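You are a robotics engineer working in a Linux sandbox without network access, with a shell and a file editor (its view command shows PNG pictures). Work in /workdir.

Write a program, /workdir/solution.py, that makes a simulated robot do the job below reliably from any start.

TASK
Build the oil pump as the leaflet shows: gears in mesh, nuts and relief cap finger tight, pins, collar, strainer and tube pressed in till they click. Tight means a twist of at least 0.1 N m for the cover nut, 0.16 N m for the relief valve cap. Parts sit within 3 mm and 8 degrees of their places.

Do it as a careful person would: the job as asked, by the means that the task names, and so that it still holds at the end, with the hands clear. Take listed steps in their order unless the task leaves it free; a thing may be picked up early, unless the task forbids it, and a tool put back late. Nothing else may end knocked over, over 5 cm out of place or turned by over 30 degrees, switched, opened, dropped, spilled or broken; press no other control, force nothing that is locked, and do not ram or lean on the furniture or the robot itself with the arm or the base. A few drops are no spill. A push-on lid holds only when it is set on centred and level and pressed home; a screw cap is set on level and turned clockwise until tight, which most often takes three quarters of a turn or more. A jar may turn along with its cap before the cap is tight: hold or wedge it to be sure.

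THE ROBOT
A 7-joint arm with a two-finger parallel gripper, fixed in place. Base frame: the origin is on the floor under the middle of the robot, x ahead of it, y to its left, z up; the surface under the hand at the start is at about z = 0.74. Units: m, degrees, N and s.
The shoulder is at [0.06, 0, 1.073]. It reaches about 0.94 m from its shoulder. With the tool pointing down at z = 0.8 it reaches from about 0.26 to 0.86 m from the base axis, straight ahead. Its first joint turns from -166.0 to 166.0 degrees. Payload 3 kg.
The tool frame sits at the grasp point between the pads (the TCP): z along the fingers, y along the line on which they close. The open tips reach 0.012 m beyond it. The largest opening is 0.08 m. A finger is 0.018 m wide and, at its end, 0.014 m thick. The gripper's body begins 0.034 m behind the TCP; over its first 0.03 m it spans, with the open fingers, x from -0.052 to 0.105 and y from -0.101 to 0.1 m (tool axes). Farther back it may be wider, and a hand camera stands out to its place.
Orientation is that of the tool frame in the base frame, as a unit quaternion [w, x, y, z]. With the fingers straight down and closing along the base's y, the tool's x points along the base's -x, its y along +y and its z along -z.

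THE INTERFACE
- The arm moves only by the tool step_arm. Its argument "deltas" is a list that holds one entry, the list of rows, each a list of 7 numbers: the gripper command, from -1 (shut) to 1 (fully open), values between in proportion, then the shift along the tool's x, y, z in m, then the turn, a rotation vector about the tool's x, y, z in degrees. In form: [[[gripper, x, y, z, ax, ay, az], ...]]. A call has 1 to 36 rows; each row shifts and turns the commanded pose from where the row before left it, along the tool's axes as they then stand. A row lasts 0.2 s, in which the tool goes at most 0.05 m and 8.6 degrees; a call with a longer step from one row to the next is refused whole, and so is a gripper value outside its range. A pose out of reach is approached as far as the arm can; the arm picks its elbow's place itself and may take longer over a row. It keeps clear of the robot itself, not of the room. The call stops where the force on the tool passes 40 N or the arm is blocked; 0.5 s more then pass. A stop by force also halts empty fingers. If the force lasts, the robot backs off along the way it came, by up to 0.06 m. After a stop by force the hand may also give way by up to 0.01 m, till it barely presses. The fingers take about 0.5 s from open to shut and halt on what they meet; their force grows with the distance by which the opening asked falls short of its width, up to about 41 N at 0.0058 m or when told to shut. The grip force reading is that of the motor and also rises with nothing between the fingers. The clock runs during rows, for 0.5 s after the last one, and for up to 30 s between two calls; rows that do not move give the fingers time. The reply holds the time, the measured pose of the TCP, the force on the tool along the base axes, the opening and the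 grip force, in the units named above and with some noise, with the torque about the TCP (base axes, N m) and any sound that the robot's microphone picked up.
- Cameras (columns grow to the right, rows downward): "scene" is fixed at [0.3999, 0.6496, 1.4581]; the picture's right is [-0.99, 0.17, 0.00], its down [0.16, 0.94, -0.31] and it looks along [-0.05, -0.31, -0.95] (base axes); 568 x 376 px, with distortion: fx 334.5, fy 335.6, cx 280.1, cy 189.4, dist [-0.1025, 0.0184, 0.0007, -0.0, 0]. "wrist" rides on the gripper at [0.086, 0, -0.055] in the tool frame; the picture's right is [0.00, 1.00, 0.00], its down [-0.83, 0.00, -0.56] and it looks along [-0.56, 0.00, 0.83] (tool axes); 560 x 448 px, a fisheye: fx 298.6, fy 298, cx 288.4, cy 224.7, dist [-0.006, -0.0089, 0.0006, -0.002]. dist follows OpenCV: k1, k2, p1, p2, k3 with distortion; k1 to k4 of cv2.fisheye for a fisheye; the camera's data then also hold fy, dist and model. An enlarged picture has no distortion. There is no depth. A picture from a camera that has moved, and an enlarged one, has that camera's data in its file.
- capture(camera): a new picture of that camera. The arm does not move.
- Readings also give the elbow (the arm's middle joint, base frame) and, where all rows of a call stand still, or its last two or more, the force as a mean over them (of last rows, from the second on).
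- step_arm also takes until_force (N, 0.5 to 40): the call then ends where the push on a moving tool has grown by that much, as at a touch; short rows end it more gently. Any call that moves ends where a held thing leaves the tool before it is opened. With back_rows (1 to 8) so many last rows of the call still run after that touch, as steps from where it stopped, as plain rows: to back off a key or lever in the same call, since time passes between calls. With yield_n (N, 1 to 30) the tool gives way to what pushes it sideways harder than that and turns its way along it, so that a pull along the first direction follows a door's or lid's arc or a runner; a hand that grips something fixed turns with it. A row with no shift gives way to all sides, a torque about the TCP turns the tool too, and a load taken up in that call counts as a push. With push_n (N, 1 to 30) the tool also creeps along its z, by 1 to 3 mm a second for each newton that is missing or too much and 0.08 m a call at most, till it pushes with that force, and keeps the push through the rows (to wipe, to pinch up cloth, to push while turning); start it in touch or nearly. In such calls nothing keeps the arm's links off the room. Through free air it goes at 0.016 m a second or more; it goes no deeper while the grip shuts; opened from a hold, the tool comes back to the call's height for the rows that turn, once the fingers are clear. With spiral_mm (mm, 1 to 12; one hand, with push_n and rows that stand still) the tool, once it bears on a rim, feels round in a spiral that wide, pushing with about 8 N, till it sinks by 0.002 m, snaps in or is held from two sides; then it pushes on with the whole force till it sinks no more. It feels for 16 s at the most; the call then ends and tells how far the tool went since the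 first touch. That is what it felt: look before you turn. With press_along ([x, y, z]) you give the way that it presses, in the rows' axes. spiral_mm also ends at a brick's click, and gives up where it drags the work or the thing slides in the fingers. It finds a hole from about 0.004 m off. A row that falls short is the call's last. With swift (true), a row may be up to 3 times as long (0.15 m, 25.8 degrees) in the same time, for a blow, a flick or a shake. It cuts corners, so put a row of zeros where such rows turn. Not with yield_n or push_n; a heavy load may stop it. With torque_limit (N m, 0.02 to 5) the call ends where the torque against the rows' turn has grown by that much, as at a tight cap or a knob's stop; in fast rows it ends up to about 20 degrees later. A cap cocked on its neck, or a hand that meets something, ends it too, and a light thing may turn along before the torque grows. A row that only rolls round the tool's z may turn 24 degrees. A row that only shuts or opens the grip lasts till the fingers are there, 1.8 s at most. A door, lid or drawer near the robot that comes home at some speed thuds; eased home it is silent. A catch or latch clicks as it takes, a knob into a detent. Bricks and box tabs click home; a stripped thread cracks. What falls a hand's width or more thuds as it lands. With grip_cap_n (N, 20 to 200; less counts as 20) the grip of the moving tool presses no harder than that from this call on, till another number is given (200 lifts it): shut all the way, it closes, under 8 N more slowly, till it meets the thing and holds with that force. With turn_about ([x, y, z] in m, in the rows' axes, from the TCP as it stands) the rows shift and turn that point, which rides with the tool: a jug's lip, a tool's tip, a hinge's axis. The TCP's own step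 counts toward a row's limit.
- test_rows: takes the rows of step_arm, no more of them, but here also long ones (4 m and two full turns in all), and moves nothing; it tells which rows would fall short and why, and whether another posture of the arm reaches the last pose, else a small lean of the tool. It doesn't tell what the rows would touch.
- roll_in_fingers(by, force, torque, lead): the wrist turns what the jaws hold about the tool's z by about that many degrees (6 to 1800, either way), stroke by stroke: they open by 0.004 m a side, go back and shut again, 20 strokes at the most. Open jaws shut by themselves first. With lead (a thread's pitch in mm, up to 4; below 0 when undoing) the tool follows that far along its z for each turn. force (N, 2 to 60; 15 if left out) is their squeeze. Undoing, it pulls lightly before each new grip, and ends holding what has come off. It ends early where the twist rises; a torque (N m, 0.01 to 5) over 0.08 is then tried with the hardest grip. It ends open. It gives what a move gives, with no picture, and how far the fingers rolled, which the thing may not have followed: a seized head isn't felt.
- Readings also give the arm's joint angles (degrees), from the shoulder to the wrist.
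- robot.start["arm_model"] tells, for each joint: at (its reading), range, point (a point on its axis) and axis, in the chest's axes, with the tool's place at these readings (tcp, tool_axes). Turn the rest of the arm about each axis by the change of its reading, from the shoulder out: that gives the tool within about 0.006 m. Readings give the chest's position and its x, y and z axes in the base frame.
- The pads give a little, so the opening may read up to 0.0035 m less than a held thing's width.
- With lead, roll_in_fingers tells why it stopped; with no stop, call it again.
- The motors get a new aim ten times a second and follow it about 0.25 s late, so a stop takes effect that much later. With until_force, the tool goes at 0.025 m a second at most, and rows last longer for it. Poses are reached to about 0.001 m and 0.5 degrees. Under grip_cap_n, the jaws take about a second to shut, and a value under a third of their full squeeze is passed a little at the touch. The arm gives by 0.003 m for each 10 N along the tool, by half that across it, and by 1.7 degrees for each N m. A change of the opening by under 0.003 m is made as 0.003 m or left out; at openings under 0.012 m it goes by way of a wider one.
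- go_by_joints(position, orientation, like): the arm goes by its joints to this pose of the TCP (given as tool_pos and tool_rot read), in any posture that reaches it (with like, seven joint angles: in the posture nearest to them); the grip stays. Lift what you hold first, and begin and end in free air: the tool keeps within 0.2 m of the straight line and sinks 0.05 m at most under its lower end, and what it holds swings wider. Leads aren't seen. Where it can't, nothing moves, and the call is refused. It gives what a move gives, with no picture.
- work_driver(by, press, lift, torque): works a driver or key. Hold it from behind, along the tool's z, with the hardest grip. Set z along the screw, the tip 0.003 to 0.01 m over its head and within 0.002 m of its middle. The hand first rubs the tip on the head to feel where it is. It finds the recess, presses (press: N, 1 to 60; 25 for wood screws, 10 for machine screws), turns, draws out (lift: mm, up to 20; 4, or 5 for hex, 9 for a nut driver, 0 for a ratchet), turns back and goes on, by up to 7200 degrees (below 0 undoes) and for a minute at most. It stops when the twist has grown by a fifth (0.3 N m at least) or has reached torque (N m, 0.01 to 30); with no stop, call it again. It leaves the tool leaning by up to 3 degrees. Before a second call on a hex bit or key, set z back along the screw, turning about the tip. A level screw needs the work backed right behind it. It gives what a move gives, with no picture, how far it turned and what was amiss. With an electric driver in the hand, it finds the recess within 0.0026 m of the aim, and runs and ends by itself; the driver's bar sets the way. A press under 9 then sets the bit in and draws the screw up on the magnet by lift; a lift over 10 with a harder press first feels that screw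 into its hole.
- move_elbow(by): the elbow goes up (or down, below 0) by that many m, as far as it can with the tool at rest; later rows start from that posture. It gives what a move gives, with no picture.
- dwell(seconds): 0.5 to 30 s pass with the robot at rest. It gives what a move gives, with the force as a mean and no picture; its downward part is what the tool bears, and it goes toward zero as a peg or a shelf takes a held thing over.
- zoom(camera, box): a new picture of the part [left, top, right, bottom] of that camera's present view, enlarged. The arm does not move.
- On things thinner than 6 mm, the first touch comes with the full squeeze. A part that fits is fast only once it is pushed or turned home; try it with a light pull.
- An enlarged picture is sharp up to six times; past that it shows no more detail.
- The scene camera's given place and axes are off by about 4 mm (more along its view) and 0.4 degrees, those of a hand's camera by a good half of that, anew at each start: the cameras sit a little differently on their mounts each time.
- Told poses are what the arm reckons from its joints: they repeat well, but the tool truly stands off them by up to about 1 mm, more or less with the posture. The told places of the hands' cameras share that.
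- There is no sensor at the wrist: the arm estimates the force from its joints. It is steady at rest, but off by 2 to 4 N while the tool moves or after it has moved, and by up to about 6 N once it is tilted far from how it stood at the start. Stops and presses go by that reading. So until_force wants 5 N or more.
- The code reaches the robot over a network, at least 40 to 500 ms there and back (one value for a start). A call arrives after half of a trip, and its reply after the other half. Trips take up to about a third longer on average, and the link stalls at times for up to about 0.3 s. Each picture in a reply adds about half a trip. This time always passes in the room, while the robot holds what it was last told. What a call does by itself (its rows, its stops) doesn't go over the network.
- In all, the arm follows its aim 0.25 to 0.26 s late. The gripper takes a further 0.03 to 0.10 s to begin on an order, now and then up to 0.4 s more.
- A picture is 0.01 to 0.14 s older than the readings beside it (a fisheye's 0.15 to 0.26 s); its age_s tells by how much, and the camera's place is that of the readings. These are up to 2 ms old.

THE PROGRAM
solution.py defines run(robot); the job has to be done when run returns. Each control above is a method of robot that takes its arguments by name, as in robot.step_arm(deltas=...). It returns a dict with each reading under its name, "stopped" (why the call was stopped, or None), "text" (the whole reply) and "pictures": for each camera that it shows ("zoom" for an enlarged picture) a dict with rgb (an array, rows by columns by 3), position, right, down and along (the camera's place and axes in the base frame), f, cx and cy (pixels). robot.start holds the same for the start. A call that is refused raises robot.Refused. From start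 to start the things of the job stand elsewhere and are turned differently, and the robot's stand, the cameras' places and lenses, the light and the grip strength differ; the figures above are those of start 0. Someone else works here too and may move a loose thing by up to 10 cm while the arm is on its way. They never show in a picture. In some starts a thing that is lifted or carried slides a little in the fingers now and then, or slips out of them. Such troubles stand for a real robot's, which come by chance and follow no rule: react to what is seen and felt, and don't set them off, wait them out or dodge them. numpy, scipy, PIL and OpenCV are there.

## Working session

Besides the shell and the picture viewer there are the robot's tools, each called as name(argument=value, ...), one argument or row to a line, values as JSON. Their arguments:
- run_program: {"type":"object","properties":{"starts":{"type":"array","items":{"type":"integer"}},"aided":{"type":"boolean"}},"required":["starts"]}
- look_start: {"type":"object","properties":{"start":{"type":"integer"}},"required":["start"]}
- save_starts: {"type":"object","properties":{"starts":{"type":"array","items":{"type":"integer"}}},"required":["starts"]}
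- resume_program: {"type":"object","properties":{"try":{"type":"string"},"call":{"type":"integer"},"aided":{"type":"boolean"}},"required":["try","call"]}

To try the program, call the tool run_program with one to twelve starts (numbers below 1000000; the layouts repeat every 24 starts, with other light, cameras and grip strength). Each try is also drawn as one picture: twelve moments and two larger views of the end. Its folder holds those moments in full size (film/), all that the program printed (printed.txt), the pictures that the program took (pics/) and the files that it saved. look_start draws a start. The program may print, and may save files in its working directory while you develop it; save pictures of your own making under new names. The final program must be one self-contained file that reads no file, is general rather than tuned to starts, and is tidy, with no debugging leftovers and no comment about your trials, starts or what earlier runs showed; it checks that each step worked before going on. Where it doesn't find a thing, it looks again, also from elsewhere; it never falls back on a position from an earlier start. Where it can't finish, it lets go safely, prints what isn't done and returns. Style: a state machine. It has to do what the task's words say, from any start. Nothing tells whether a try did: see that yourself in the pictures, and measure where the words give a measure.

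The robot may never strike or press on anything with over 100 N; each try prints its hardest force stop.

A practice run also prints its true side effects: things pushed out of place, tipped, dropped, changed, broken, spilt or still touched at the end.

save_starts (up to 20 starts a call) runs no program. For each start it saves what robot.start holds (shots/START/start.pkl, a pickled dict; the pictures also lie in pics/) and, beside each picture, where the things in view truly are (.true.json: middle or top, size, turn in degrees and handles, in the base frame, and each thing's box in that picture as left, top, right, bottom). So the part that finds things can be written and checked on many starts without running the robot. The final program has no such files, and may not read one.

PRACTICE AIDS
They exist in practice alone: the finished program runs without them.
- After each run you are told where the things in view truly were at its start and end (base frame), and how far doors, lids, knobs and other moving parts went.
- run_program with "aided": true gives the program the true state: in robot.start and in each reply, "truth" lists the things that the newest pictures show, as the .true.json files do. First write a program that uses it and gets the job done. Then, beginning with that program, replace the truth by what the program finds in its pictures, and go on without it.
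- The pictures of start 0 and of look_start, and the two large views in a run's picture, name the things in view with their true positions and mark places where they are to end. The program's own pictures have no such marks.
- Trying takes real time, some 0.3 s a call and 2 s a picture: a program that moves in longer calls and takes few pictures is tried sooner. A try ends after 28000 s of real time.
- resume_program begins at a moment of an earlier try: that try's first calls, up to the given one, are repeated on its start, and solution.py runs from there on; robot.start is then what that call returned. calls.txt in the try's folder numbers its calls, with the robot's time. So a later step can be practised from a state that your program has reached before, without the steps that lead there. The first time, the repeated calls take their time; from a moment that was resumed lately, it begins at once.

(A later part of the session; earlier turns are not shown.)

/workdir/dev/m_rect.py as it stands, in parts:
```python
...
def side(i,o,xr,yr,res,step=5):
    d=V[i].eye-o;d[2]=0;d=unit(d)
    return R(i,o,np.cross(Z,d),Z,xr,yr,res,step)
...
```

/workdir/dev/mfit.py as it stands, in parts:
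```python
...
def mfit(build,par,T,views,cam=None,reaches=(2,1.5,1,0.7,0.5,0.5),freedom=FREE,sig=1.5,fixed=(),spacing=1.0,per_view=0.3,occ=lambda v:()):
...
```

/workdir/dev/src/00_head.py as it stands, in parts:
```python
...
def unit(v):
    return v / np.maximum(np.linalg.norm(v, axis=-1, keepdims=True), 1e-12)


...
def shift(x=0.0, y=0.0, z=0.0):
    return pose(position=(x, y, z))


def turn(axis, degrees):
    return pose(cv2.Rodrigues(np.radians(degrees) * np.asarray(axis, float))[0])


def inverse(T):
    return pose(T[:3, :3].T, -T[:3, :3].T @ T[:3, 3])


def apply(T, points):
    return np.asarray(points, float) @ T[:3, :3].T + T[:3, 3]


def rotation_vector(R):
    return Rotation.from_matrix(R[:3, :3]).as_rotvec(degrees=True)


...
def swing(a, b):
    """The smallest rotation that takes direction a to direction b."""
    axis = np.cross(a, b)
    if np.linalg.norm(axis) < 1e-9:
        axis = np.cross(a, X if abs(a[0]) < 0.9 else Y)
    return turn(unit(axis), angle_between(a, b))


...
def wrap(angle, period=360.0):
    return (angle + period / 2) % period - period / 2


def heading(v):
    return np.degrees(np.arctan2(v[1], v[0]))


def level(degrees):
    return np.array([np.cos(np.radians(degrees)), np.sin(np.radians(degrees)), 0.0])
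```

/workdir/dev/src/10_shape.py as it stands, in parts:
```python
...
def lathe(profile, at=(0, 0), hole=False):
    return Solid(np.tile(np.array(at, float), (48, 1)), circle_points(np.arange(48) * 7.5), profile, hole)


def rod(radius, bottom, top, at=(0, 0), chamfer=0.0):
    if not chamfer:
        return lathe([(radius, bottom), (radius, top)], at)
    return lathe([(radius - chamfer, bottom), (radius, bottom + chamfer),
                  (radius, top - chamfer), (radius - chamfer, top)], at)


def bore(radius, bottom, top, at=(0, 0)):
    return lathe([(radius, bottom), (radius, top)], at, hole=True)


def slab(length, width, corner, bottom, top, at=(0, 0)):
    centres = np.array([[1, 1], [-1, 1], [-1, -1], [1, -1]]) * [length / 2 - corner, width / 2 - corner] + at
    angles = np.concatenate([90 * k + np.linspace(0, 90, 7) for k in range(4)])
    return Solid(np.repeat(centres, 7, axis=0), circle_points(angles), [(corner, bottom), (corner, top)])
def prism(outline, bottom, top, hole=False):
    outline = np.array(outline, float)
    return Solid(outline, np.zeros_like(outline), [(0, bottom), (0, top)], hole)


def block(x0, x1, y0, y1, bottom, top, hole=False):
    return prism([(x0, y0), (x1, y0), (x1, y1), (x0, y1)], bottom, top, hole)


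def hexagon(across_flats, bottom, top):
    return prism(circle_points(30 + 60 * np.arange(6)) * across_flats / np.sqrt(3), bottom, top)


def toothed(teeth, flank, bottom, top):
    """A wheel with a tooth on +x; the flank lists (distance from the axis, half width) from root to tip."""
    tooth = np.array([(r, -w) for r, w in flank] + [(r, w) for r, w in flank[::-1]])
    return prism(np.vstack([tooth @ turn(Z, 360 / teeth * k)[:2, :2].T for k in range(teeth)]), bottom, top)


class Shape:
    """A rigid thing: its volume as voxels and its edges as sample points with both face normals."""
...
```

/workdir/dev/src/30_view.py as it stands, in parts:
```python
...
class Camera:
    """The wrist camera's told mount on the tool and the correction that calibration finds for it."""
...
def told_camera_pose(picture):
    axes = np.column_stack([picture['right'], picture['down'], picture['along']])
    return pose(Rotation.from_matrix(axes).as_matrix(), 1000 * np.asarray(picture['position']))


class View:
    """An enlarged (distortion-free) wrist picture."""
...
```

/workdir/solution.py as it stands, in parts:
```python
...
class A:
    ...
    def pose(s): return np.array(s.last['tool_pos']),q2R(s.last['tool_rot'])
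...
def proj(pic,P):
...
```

```bash
cd /workdir; cat runs/007_start1/out.txt | cut -c1-700
```

```text
go 2.5 [0.5 0.1 0. ] [-0.001, -0.424, 0.906, 0.0] [-1.7, -1.0, 0.7] None
dwell 3.8 [0.1 0.2 0.2] [0.0, -0.423, 0.906, 0.0] [-1.8, -1.0, 0.8] None
dwell 5.1 [0.1 0.2 0.2] [0.0, -0.423, 0.906, 0.0] [-1.9, -1.0, 0.7] None
dwell 6.5 [0.1 0.2 0.2] [0.0, -0.423, 0.906, 0.0] [-1.9, -1.0, 0.8] None
down60 7.7 [ -0.4   0.1 -59.9] [0.0, -0.423, 0.906, 0.0] [-0.5, 0.5, 1.6] None
dwell 9.0 [ -0.2  -0.2 -59.9] [0.0, -0.423, 0.906, 0.0] [-1.1, 0.1, 1.0] None
dwell 10.6 [ -0.2  -0.2 -59.9] [0.0, -0.423, 0.906, 0.0] [-1.1, 0.2, 1.1] None
dwell 11.9 [ -0.2  -0.2 -59.9] [0.0, -0.423, 0.906, 0.0] [-1.1, 0.1, 1.1] None
up60 13.2 [-0.5 -0.1 -0.1] [0.0, -0.423, 0.906, 0.0] [-0.9, -0.3, -0.7] None
zero 14.2 [-0.4  0.1 -0.1] [0.0, -0.423, 0.906, 0.0] [-1.0, -0.3, -0.3] None
zero 16.1 [-0.4  0.1 -0.1] [0.0, -0.423, 0.906, 0.0] [-1.0, -0.3, -0.3] None
down60 17.5 [ -0.1   0.3 -60.1] [0.0, -0.423, 0.906, 0.0] [-1.8, -1.3, 1.4] None
up60 18.9 [-0.4 -0.2 -0.6] [0.0, -0.423, 0.906, 0.0] [-1.0, 0.2, 0.2] None
down60 20.1 [  0.1   0.5 -59.4] [0.0, -0.423, 0.906, 0.0] [-1.5, 0.7, 1.4] None
up60 21.3 [ 0.  -0.1 -0.4] [0.0, -0.423, 0.906, 0.001] [-2.1, 0.9, 0.0] None
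down60 22.5 [ -0.4   0.  -60.3] [0.0, -0.423, 0.906, 0.0] [-2.3, -0.3, 2.6] None
up60 23.8 [-0.2 -0.4 -0.1] [0.0, -0.423, 0.906, 0.001] [-0.2, -0.4, -1.1] None
down60 25.0 [  0.1   0.4 -60.5] [0.0, -0.423, 0.906, 0.0] [-1.8, -0.5, 3.0] None
up60 26.2 [ 0.1 -0.3 -0.1] [0.0, -0.423, 0.906, 0.001] [-0.1, -0.9, 0.3] None
dwell 28.1 [0.1 0.  0.1] [0.0, -0.423, 0.906, 0.0] [-0.1, -0.8, 0.5] None
z+0.3 29.1 [0.1 0.  0.1] [0.0, -0.423, 0.906, 0.0] [-0.1, -0.8, 0.5] None
z+0.3 30.2 [ 0.3  0.3 -0.8] [0.0, -0.423, 0.906, 0.0] [-0.2, -0.7, 0.7] None
z+0.3 31.3 [ 0.3  0.3 -0.7] [0.0, -0.423, 0.906, 0.0] [-0.2, -0.8, 0.7] None
z+0.3 32.4 [ 0.3  0.3 -0.7] [0.0, -0.423, 0.906, 0.0] [-0.2, -0.8, 0.6] None
dwell 34.2 [ 0.3  0.3 -0.7] [0.0, -0.423, 0.906, 0.0] [-0.2, -0.8, 0.7] None
z-0.3 35.2 [ 0.3  0.3 -0.7] [0.0, -0.423, 0.906, 0.0] [-0.3, -0.7, 0.7] None
z-0.3 36.2 [ 0.3  0.3 -0.7] [0.0, -0.423, 0.906, 0.0] [-0.3, -0.8, 0.7] None
z-0.3 37.2 [ 0.3  0.3 -0.7] [0.0, -0.423, 0.906, 0.0] [-0.2, -0.7, 0.7] None
z-0.3 38.2 [0.2 0.1 0.3] [0.0, -0.423, 0.906, 0.0] [-0.6, -1.0, 0.0] None
down60 +5 still 40.5 [  0.1  -0.1 -59.8] [0.0, -0.423, 0.906, 0.0] [-0.4, -0.1, 1.1] None
dwell 42.3 [  0.1  -0.1 -59.8] [0.0, -0.423, 0.906, 0.0] [-0.4, -0.2, 1.1] None
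up60 eased 44.3 [-0.4 -0.4  0.1] [0.0, -0.423, 0.906, 0.0] [-1.3, -1.2, 0.2] None
dwell 46.2 [-0.3 -0.4  0. ] [0.0, -0.423, 0.906, 0.0] [-1.3, -1.2, 0.1] None
low 50.0 [-0.3 -0.6  0.3] [0.0, -0.423, 0.906, 0.0] [-0.6, -0.4, 2.0] None
touch 51.8 [ -0.6  -0.5 -17.4] [0.0, -0.423, 0.906, 0.0] [-0.4, -0.5, 1.1] stopped in row 5: the force on the tool passed its limit at 40 N (the readings are from after the stop); the commanded pose is now the measured one
time_s: 51.8
tool_pos: [0.2694, 0.4395, 0.7526]
tool_rot: [0.0, -0.423, 0.906, 0.0]
ft_force: [-0.4, -0.5, 1.1]
ft_torque: [0.09, 0.0, 0.17]
opening: 0.0
grip_force: 0.1
joint angles: [61.4, 28.6, 2.4, 137.0, -4.4, 14.5, 17.6]
elbow: [0.164, 0.1978, 1.3109]
joints allow a turn about the tool's z of: [150.0, -270.0]
chest position: [-0.0001, -0.0002, 1.073]
chest axes: [[1.0, 0.0, 0.0001], [0.0, 1.0, 0.0002], [-0.0001, -0.0002, 1.0]]
stops so far: 1, the hardest at 40 N
stopped in row 5: the force on the tool passed its limit at 40 N (the readings are from after the stop); the commanded pose is now the measured one
dwell 53.6 [ -0.4  -0.2 -17.4] [0.0, -0.423, 0.906, 0.0] [-0.3, -0.2, 0.6] None
zero 54.9 [ -0.4  -0.2 -17.4] [0.0, -0.423, 0.906, 0.0] [-0.2, -0.3, 0.6] None
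push 56.7 [ -0.4  -0.1 -17.6] [0.001, -0.423, 0.906, 0.001] [-2.3, -4.7, 13.7] None
time_s: 56.7
tool_pos: [0.2696, 0.4399, 0.7524]
tool_rot: [0.001, -0.423, 0.906, 0.001]
ft_force: [-2.3, -4.7, 13.7]
mean force: [-2.48, -4.93, 14.09]
ft_torque: [0.04, 0.02, 0.19]
opening: 0.0
grip_force: 0.1
joint angles: [61.4, 28.7, 2.3, 136.9, -4.5, 14.4, 17.7]
elbow: [0.164, 0.1978, 1.3109]
joints allow a turn about the tool's z of: [150.0, -270.0]
chest position: [-0.0002, -0.0003, 1.073]
chest axes: [[1.0, 0.0, 0.0002], [0.0, 1.0, 0.0003], [-0.0002, -0.0003, 1.0]]
stops so far: 1, the hardest at 40 N
dwell 58.6 [ -0.4  -0.1 -17.6] [0.001, -0.423, 0.906, 0.001] [-2.4, -4.8, 13.7] None
zero 59.8 [ -0.4  -0.1 -17.6] [0.001, -0.423, 0.906, 0.001] [-2.4, -4.8, 13.6] None
up10 60.9 [ -0.3  -0.3 -13.5] [0.0, -0.423, 0.906, 0.0] [-0.4, -1.4, 0.5] None
dwell 62.7 [ -0.3  -0.2 -13.5] [0.0, -0.423, 0.906, 0.0] [-0.3, -1.4, 0.4] None
{'stopped': None, 'text': 'would fall short: row 2, 3 (row 2: joint 5, 7 at its end (1 is at the shoulder); short by 0.002 m and 17.0 degrees; no clear posture reaches the last pose from here)', 'would fall short': 'row 2, 3 (row 2: joint 5, 7 at its end (1 is at the shoulder); short by 0.002 m and 17.0 degrees; no clear posture reaches the last pose from here)', 'pictures': {}}
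```

```bash
cd /workdir/dev; python3 - <<'EOF'
from mfit import *
from scipy.optimize import least_squares
d=json.load(open('/workdir/runs/003_start1/pics/001_zoom.json'));d={k:(np.array(v) if isinstance(v,list) else v) for k,v in d.items()}
px=np.array([(42,83),(797,2),(706,480),(149,549)])/1.5
def f(p):
    T=shift(p[0],p[1],741)@turn(Z,p[2])@turn(X,p[3])
    P=apply(T,[(-p[4]/2,p[5],0),(p[4]/2,p[5],0),(p[4]/2,0,0),(-p[4]/2,0,0)])
    return (proj(d,P/1000)-px).ravel()
r=least_squares(f,[560,650,-45,50,400,300]);print(r.x,r.fun.round(1))
EOF
```

```text
[569.27097626 645.55208713 -49.50035926  59.11909626 417.80467777
 298.21217093] [ 0.1  0.1  0.  -0.1 -0.   0.1 -0.1 -0. ]
```

```bash
cd /workdir/dev/src; python3 - <<'EOF'
s=open('10_shape.py').read()
s=s.replace('''def bore(radius, bottom, top, at=(0, 0)):
    return lathe([(radius, bottom), (radius, top)], at, hole=True)


def slab(length, width, corner, bottom, top, at=(0, 0)):
    centres = np.array([[1, 1], [-1, 1], [-1, -1], [1, -1]]) * [length / 2 - corner, width / 2 - corner] + at
''','''def bore(radius, bottom, top, at=(0, 0)):
    return lathe([(radius, bottom), (radius, top)], at, hole=True)


def slab(length, width, corner, bottom, top):
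    centres = np.array([[1, 1], [-1, 1], [-1, -1], [1, -1]]) * [length / 2 - corner, width / 2 - corner]
''')
s=s.replace('''def toothed(teeth, flank, bottom, top):
    """A wheel with a tooth on +x; the flank lists (distance from the axis, half width) from root to tip."""
    tooth = np.array([(r, -w) for r, w in flank] + [(r, w) for r, w in flank[::-1]])
    return prism(np.vstack([tooth @ turn(Z, 360 / teeth * k)[:2, :2].T for k in range(teeth)]), bottom, top)''','''def toothed(teeth, flank, bottom, top, phase=0.0):
    """A wheel with a tooth at the phase angle; the flank lists (radius, half width) from root to tip."""
    tooth = np.array([(r, -w) for r, w in flank] + [(r, w) for r, w in flank[::-1]])
    return prism(np.vstack([tooth @ turn(Z, phase + 360 / teeth * k)[:2, :2].T for k in range(teeth)]), bottom, top)''')
open('10_shape.py','w').write(s)
EOF
cat > 20_models.py <<'EOF'

# ---------------------------------------------------------------- the kit

# Places in the body's frame: origin on the table under the gear housing, x along it, relief valve at -x, +y.
FACE, FLOOR, STUD_TOP, NECK_TOP = 43.2, 18.0, 69.0, 57.0
DOWELS = [(55, 0), (-55, 0)]
STUDS = [(52, 30), (-52, -30), (-52, 30), (52, -30)]
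IDLER, DRIVE = (20, 0), (-20, 0)
RELIEF, OUTLET, INLET = (-25, 68), (25, 68), (0, -66)
GEAR_FLANK = [(14.65, 1.95), (18.5, 2.85), (21.5, 2.3), (23.85, 0.9)]
BOARD = 8.0


def socket(at, outside, inside, top):
    return [rod(outside, BOARD, top, at), bore(inside, BOARD, top, at)]


SOLIDS = {
    'body': [slab(132.1, 86.4, 14.4, 0, FACE), slab(175.6, 29.5, 7, 0, 7.9), block(-27, 27, 40, 56, 0, 30),
             bore(4.2, 0, 7.9, (78, 0)), bore(4.2, 0, 7.9, (-78, 0)),
             block(-5, 5, -17.5, 17.5, FLOOR, FACE, hole=True),
             *[bore(5.9, 30, FACE, at) for at in DOWELS],
             *[bore(24.3, FLOOR, FACE, at) for at in (IDLER, DRIVE)],
             *[bore(7.0, 4, FLOOR, at) for at in (IDLER, DRIVE)],
             *[lathe([(3.9, FACE), (3.9, 67.4), (2.7, 68.6)], at) for at in STUDS],
             rod(18.05, 0, 47.1, RELIEF), rod(11.8, 47.1, NECK_TOP, RELIEF), bore(7.9, 12, NECK_TOP, RELIEF),
             rod(16.05, 0, FACE, OUTLET), bore(8.0, 26, FACE, OUTLET),
             rod(18.0, 0, 43.0, INLET), bore(10.05, 26, 43.0, INLET)],
    'pin': [rod(5.9, 0, 22, chamfer=1.3)],
    'spindle': [rod(7.0, 0, 50, chamfer=1.3)],
    'idler gear': [toothed(10, GEAR_FLANK, 0.3, 24.7), bore(7.15, 0.3, 24.7)],
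    'drive gear': [rod(7, 0, 10.4), toothed(10, GEAR_FLANK, 10.4, 34.6), rod(7, 34.6, 63), block(-5, 5, -5, 5, 63, 79),
                   lathe([(4, 79), (4, 88.9), (3, 89.9)])],
    'cover': [slab(131.9, 86, 14.2, 0.3, 9.3), slab(68.4, 27.9, 12.9, 9.3, 25.4), bore(7.1, 0.3, 25.4, DRIVE),
              *[bore(6.15, 0.3, 9.3, at) for at in DOWELS], *[bore(4.35, 0.3, 9.3, at) for at in STUDS]],
    'nut': [rod(9.05, 0.5, 1.7), hexagon(13, 1.7, 11.9), bore(4.2, 0.5, 11.9)],
    'plunger': [rod(8.0, 0, 22, chamfer=0.8)],
    'spring': [rod(6.9, 0.5, 29.4), bore(4.7, 0.5, 29.4)],
    'cap': [hexagon(30, 0, 21.1), lathe([(13.6, 21.1), (10, 24.1)]), bore(12, 0, 16)],
    'sprocket': [toothed(18, [(21.9, 2.65), (26.9, 1.0)], 0, 5.8, -1.3), rod(13.2, 5.8, 16.8),
                 block(-5.6, 5.6, -5.6, 5.6, 0, 16.8, hole=True)],
    'collar': [rod(11.0, 0, 12, chamfer=0.7), bore(4.3, 0, 12)],
    'tube': [lathe([(7, 0), (8, 1), (8, 16)]), rod(12, 16, 20), rod(9, 20, 60), rod(10, 51, 53), bore(6.5, 58, 60)],
    'strainer': [lathe([(9, 0), (10, 1), (10, 15.2)]), rod(14, 15.2, 18.4),
                 lathe([(10, 18.4), (10, 53.6), (28, 70.6), (28, 81.8)])],
    'board A': [block(-119.2, 119.2, -109, 109, 0, BOARD), *socket((-77.8, 71.8), 11.9, 6.8, 18),
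                *socket((0, 71.8), 11.9, 6.8, 20), *socket((77.8, 71.8), 11.9, 6.8, 18),
                *socket((0, 0), 12.8, 8.1, 16), *socket((25, -71.8), 10.8, 6, 14.2), *socket((-45, -71.8), 10.8, 6, 14.2)],
    'board B': [block(-123.5, 123.5, -78.7, 78.7, 0, BOARD), *socket((-78.4, 36.3), 14.8, 10.1, 23.3),
                *socket((0, 36.3), 12.7, 8.0, 23.3)],
    'leaflet': [block(-210, 210, 0, 297, -4, 0)],
    'finger': [prism([(-9, 0), (9, 0), (9, 14.5), (-9, 14.5)], -6.2, 10), block(-10, 10, 9, 25, -37, -6.2)],
    'palm': [block(-22, 22, -100, 100, -70, -36)],
}
COARSE = {'body': (1.5, 0.6), 'cover': (1.2, 0.5), 'board A': (2.5, 1.0), 'board B': (2.5, 1.0), 'leaflet': (6, 2.0),
          'palm': (6, 2.0), 'finger': (1.0, 0.5)}
SHAPES = {name: Shape(solids, *COARSE.get(name, (0.7, 0.4))) for name, solids in SOLIDS.items()}

EOF
cat > 40_arm.py <<'EOF'

# ---------------------------------------------------------------- the arm

class Kinematics:
    """Forward and inverse kinematics from the arm model that the robot tells at the start."""

    def __init__(self, start):
        model = start['arm_model']
        chest = pose(np.array(start['chest axes']).T, 1000 * np.array(start['chest position']))
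        self.zero, self.limits = np.array(model['at']), np.array(model['range'])
        self.points = apply(chest, 1000 * np.array(model['point']))
        self.axes = unit(np.array(model['axis']) @ chest[:3, :3].T)
        self.tool = chest @ pose(Rotation.from_matrix(np.array(model['tool_axes']).T).as_matrix(),
                                 1000 * np.array(model['tcp']))
        self.shoulder = self.points[1]
        self.cross = np.array([np.cross(np.eye(3), axis) for axis in self.axes])
        self.square = self.cross @ self.cross

    def forward(self, q):
        angle = np.radians(q - self.zero)[:, None, None]
        turns = np.eye(3) + np.sin(angle) * self.cross + (1 - np.cos(angle)) * self.square
        R, t = np.eye(3), np.zeros(3)
        points, axes = np.empty((7, 3)), np.empty((7, 3))
        for i in range(7):
            points[i], axes[i] = R @ self.points[i] + t, R @ self.axes[i]
            R = R @ turns[i]
            t = points[i] - R @ self.points[i]
        return pose(R, t) @ self.tool, points, axes

    def within_reach(self, T):
        """A quick test, from the wrist's distance to the shoulder."""
        to_shoulder = self.shoulder - (T[:3, 3] - 210.4 * T[:3, 2])
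        along = to_shoulder @ T[:3, 2]
        return np.hypot(np.linalg.norm(to_shoulder - along * T[:3, 2]) - 88, along) < 717

    def solve(self, T, seed, comfort=0.3):
        """Joint angles for the pose, found from the seed, or None."""
        q = np.array(seed, float)
        low, high = self.limits[:, 0] + 5, self.limits[:, 1] - 5
        low[3] = 30
        for k in range(40):
            now, points, axes = self.forward(q)
            error = np.r_[(T[:3, 3] - now[:3, 3]) / 300, cv2.Rodrigues(T[:3, :3] @ now[:3, :3].T)[0].ravel()]
            if np.abs(error).max() < 1e-3 and (k > 8 or not comfort):
                return q
            J = np.vstack([np.cross(axes, now[:3, 3] - points).T / 300, axes.T])
            right = J.T @ np.linalg.inv(J @ J.T + 1e-3 * np.eye(6))
            step = np.degrees(right @ error)
            if comfort and k < 10:
                wish = np.clip(q, low + 25, high - 25) - q
                wish[2] -= 0.5 * q[2]
                step += comfort * (wish - right @ (J @ wish))
            q = np.clip(q + step * min(1, 25 / max(np.abs(step).max(), 1e-9)), low, high)
        return None

    def postures(self, T):
        """Elbow-up joint angles that reach the pose."""
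        if not self.within_reach(T):
            return []
        azimuth = heading(T[:3, 3] - 200 * T[:3, 2] - self.shoulder)
        wrists = [(0, 50)] if T[2, 2] < -0.8 else [(0, 50), (100, 70), (-100, 70)]
        found = []
        for twist, bend in wrists:
            seed = np.array([azimuth, 20, 0, 110, twist, bend, 0.0])
            start = self.forward(seed)[0]
            x = inverse(start)[:3, :3] @ (swing(T[:3, 2], start[:3, 2]) @ T)[:3, 0]
            seed[6] = wrap(heading(x) + 45) - 45
            q = self.solve(T, np.clip(seed, *self.limits.T))
            if q is not None and all(np.abs(q - other).max() > 15 for other in found):
                found.append(q)
        return found

    def strain(self, q):
        """Grows as joints near their ends or the arm its full stretch."""
        room = np.minimum(q - self.limits[:, 0], self.limits[:, 1] - q)
        return np.sum(np.maximum(0, 1 - room / 25) ** 2) + max(0, 1 - (q[3] - 30) / 30) ** 2 + (q[2] / 120) ** 2


class Arm:
    """The robot's controls in mm and base-frame poses; keeps track of the commanded pose."""

    def __init__(self, robot):
        self.robot = robot
        self.kinematics = Kinematics(robot.start)
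        self._read(robot.start)
        self.aim, self.asked = self.tool, self.opening
        wrist = robot.start['pictures']['wrist']
        self.lens = {key: wrist[key] for key in ('f', 'fy', 'cx', 'cy', 'dist')}
        self.frame = np.array(wrist['rgb'].shape[1::-1])
        self.camera = Camera(inverse(pose(self.kinematics.tool[:3, :3], self.tool[:3, 3])) @ told_camera_pose(wrist))

    def _read(self, reply):
        w, x, y, z = reply['tool_rot']
        self.tool = pose(Rotation.from_quat([x, y, z, w]).as_matrix(), 1000 * np.array(reply['tool_pos']))
        self.joints = np.array(reply['joint angles'], float)
        self.force = np.array(reply.get('mean force', reply['ft_force']), float)
        self.opening = 1000 * reply['opening']
        self.reply = reply
        return reply

    def _rows(self, poses):
        rows, last = [], self.aim
        for T in poses:
            step = inverse(last) @ T
            rows.append([self.asked / 40 - 1, *(step[:3, 3] / 1000), *rotation_vector(step)])
            last = T
        return [[[float(value) for value in row] for row in rows]]

    def follow(self, poses, **options):
        """Runs one row for each pose; tells whether all of them ran."""
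        for first in range(0, len(poses), 36):
            part = poses[first:first + 36]
            reply = self._read(self.robot.step_arm(deltas=self._rows(part), **options))
            self.aim = self.tool if reply['stopped'] else part[-1]
            if reply['stopped']:
                return False
        return True

    def line(self, target, stride=30.0, start=None):
        """Poses along the straight way to the target, stride mm apart at the most."""
        start = self.aim if start is None else start
        way, spin = target[:3, 3] - start[:3, 3], rotation_vector(target @ inverse(start))
        count = int(max(1, np.ceil(np.linalg.norm(way) / stride), np.ceil(np.linalg.norm(spin) / 8)))
        return [pose(cv2.Rodrigues(np.radians(spin * s))[0] @ start[:3, :3], start[:3, 3] + way * s)
                for s in np.arange(1, count + 1) / count]

    def move(self, target, stride=30.0, rest=0, **options):
        return self.follow(self.line(target, stride) + [target] * rest, **options)

    def jump(self, target, joints):
        x, y, z, w = Rotation.from_matrix(target[:3, :3]).as_quat()
        reply = self._read(self.robot.go_by_joints(position=[float(v) for v in target[:3, 3] / 1000],
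                                                   orientation=[float(v) for v in (w, x, y, z)],
                                                   like=[float(v) for v in joints]))
        self.aim = self.tool if reply['stopped'] else target
        return not reply['stopped']

    def set_opening(self, width, **options):
        self.asked = float(np.clip(width, 0, 80))
        return self.follow([self.aim], **options)

    def rest(self, seconds=0.5):
        self._read(self.robot.dwell(seconds=seconds))

    def picture(self, point, size):
        """An enlarged wrist picture that shows size mm around the point."""
        local = apply(inverse(self.tool @ self.camera.mount @ self.camera.correction), point)
        lens = self.lens
        matrix = np.array([[lens['f'], 0, lens['cx']], [0, lens['fy'], lens['cy']], [0, 0, 1]], float)
        middle = cv2.fisheye.distortPoints(np.array([[local[:2] / local[2]]]), matrix, np.array(lens['dist'], float))
        half = np.clip(lens['f'] * np.arctan(size / 2 / np.linalg.norm(local)), self.frame[0] / 12, self.frame[1] / 2)
        middle = np.clip(middle.ravel(), half, self.frame - half)
        reply = self.robot.zoom(camera='wrist', box=[float(v) for v in (*(middle - half), *(middle + half))])
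        return View(reply['pictures']['zoom'], self.camera, self.opening)


def tool_down(yaw, tilt=0.0):
    """Fingers down with the camera's side towards yaw; a positive tilt lowers that side."""
    x = level(yaw)
    return pose(np.column_stack([x, np.cross(-Z, x), -Z])) @ turn(Y, -tilt)

EOF
cat > /workdir/dev/collect.py <<'EOF'

import json
from PIL import Image
def run(robot):
    arm=Arm(robot);K=arm.kinematics;log=[];out=open('out.txt','w')
    def save(name,view_point,size):
        raw={}
        z=robot.zoom
        class P:
            pass
        v=arm.picture(view_point,size)
        t=robot.dwell(seconds=0.5) if name=='body' else arm.reply
        f=f'v_{name}_{len(log):02d}.png';Image.fromarray(v.rgb).save(f)
        log.append(dict(name=name,file=f,pic=dict(position=(v.told[:3,3]/1000).tolist(),right=v.told[:3,0].tolist(),down=v.told[:3,1].tolist(),along=v.told[:3,2].tolist(),f=v.f,cx=float(v.centre[0]),cy=float(v.centre[1])),
          tool_pos=t['tool_pos'],tool_rot=t['tool_rot'],q=t['joint angles'],opening=arm.opening,truth=t.get('truth'),mount=arm.camera.mount.tolist()))
        json.dump(log,open('log.json','w'))
    def look(P,dist,cands,off=10):
        best=None
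        for yaw,el in cands:
            R=tool_down(yaw,55.8+off-el)
            ray=-np.cos(np.radians(el))*level(yaw)-np.sin(np.radians(el))*Z
            T=pose(R[:3,:3],P-dist*ray-R[:3,:3]@arm.camera.mount[:3,3])
            for q in K.postures(T):
                c=K.strain(q)+np.abs(q-arm.joints).max()/200+(90-el)/40*(len(cands)>3)
                if best is None or c<best[0]: best=(c,T,q)
        if best is None: print('no pose',P,file=out);return False
        try: arm.jump(best[1],best[2])
        except robot.Refused as e: print('refused',e,file=out);return False
        arm.rest();return True
    allc=[(y,e) for y in range(0,360,30) for e in (90,75)]
    arm.move(shift(z=1120-arm.aim[2,3])@arm.aim)
    sh=K.shoulder*[1,1,0]
    az=heading(arm.tool[:3,3]-sh)
    P=sh+550*level(az)+740*Z
    look(P,600,allc,0);save('over',P,1100)
    P=sh+550*level(52)+740*Z
    look(P,600,allc,0);save('over',P,1100)
    flip=False
    for r,angs in ((430,(15,40,65,90)),(610,(95,77,59,41,23,5)),(780,(5,20,35,60,75,90))):
        for a in angs:
            P=sh+r*level(a)+740*Z
            if look(P,440,allc): save('tile',P,340)
    b=[t for t in robot.start['truth'] if t['name']=='oil pump body'][0]
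    P=1000*np.array(b['centre']);az=heading(P-sh)
    for i,(y,e,d) in enumerate(((180,62,280),(90,80,300),(20,80,300),(270,70,280),(180,62,190))):
        if look(P,d,[(az+y,e)]): save('body',P,210)
    for w in (40,12):
        arm.set_opening(w);arm.rest();save('fingers',apply(arm.tool,[0,0,-5]),80)
    out.close()
EOF
cd /workdir; cat dev/src/{00,10,20,30,40}*.py dev/collect.py > solution.py; time python3 -c "
import solution as s,pickle,numpy as np,time
d=pickle.load(open('shots/0/start.pkl','rb'))
K=s.Kinematics(d)
print(K.forward(np.array(d['joint angles']))[0].round(2))
for T in (s.shift(400,500,800)@s.tool_down(-130),s.shift(400,500,800)@s.tool_down(30,-20),s.shift(400,500,800)@s.tool_down(130,-80),s.shift(400,500,800)@s.tool_down(50,-80),s.shift(850,340,755)@s.tool_down(23,-30)):
    t=time.time();q=K.postures(T);print(np.round(q),time.time()-t)
print({k:len(v.points) for k,v in s.SHAPES.items()})
"
```

```text
[[-1.00000e+00  0.00000e+00 -0.00000e+00  1.33020e+02]
 [ 0.00000e+00  1.00000e+00  0.00000e+00  4.92420e+02]
 [ 0.00000e+00  0.00000e+00 -1.00000e+00  1.02234e+03]
 [ 0.00000e+00  0.00000e+00  0.00000e+00  1.00000e+00]]
[[ 56.  34.   0. 114.   0.  32.   6.]] 0.0017538070678710938
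[[  69.   33.  -14.  125.  -20.    5. -133.]] 0.0014989376068115234
[[ 21.  51.  19. 104.  72.  72.  29.]
 [ 38.  49.  -1. 104.  84.  83.  27.]] 0.007727622985839844
[] 0.014880657196044922
[[  23.   78.    0.   50.   -0.   22. -179.]] 0.0014417171478271484
{'body': 16543, 'pin': 1771, 'spindle': 3730, 'idler gear': 5243, 'drive gear': 7154, 'cover': 4950, 'nut': 1239, 'plunger': 1827, 'spring': 4153, 'cap': 2090, 'sprocket': 2440, 'collar': 2142, 'tube': 4932, 'strainer': 7183, 'board A': 3015, 'board B': 1927, 'leaflet': 481, 'finger': 414, 'palm': 185}
real	0m0.843s
user	0m0.732s
sys	0m0.114s
```

```bash
cd /workdir && ls -la . dev dev/src runs && wc -l dev/src/*.py dev/collect.py
```

```text
.:
total 64
drwxr-xr-x  7 agent agent  4096 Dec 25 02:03 .
drwxr-xr-x 22 root  root   4096 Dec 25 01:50 ..
drwxr-xr-x  3 agent agent  4096 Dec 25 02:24 dev
drwxr-xr-x  2 agent agent  4096 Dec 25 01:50 pics
drwxr-xr-x  8 agent agent  4096 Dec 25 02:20 runs
drwxr-xr-x 14 agent agent  4096 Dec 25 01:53 shots
-rw-r--r--  1 agent agent 30246 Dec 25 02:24 solution.py
drwxr-xr-x  3 agent agent  4096 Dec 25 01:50 start0

dev:
total 56
drwxr-xr-x 3 agent agent 4096 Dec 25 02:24 .
drwxr-xr-x 7 agent agent 4096 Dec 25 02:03 ..
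-rw-r--r-- 1 agent agent 4589 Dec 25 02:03 base0.py
-rw-r--r-- 1 agent agent 2404 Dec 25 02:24 collect.py
-rw-r--r-- 1 agent agent 1720 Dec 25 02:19 m_b.py
-rw-r--r-- 1 agent agent 1576 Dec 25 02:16 m_body.py
-rw-r--r-- 1 agent agent 3059 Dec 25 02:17 m_parts.py
-rw-r--r-- 1 agent agent 1703 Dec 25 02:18 m_parts_defs.py
-rw-r--r-- 1 agent agent 1026 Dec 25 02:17 m_rect.py
-rw-r--r-- 1 agent agent 3291 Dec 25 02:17 mfit.py
-rw-r--r-- 1 agent agent  578 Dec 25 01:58 mont.py
drwxr-xr-x 2 agent agent 4096 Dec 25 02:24 src
-rw-r--r-- 1 agent agent 1440 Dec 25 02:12 util.py

dev/src:
total 40
drwxr-xr-x 2 agent agent 4096 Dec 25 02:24 .
drwxr-xr-x 3 agent agent 4096 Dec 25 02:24 ..
-rw-r--r-- 1 agent agent 1710 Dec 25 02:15 00_head.py
-rw-r--r-- 1 agent agent 6956 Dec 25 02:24 10_shape.py
-rw-r--r-- 1 agent agent 3672 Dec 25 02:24 20_models.py
-rw-r--r-- 1 agent agent 7490 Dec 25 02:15 30_view.py
-rw-r--r-- 1 agent agent 8014 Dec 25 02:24 40_arm.py

runs:
total 32
drwxr-xr-x 8 agent agent 4096 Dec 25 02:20 .
drwxr-xr-x 7 agent agent 4096 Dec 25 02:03 ..
drwxr-xr-x 3 agent agent 4096 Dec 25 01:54 002_start1
drwxr-xr-x 4 agent agent 4096 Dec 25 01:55 003_start1
drwxr-xr-x 4 agent agent 4096 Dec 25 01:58 004_start1
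drwxr-xr-x 4 agent agent 4096 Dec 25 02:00 005_start1
drwxr-xr-x 4 agent agent 4096 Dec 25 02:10 006_start1
drwxr-xr-x 4 agent agent 4096 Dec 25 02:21 007_start1
   70 dev/src/00_head.py
  144 dev/src/10_shape.py
   58 dev/src/20_models.py
  170 dev/src/30_view.py
  161 dev/src/40_arm.py
   49 dev/collect.py
  652 total
```

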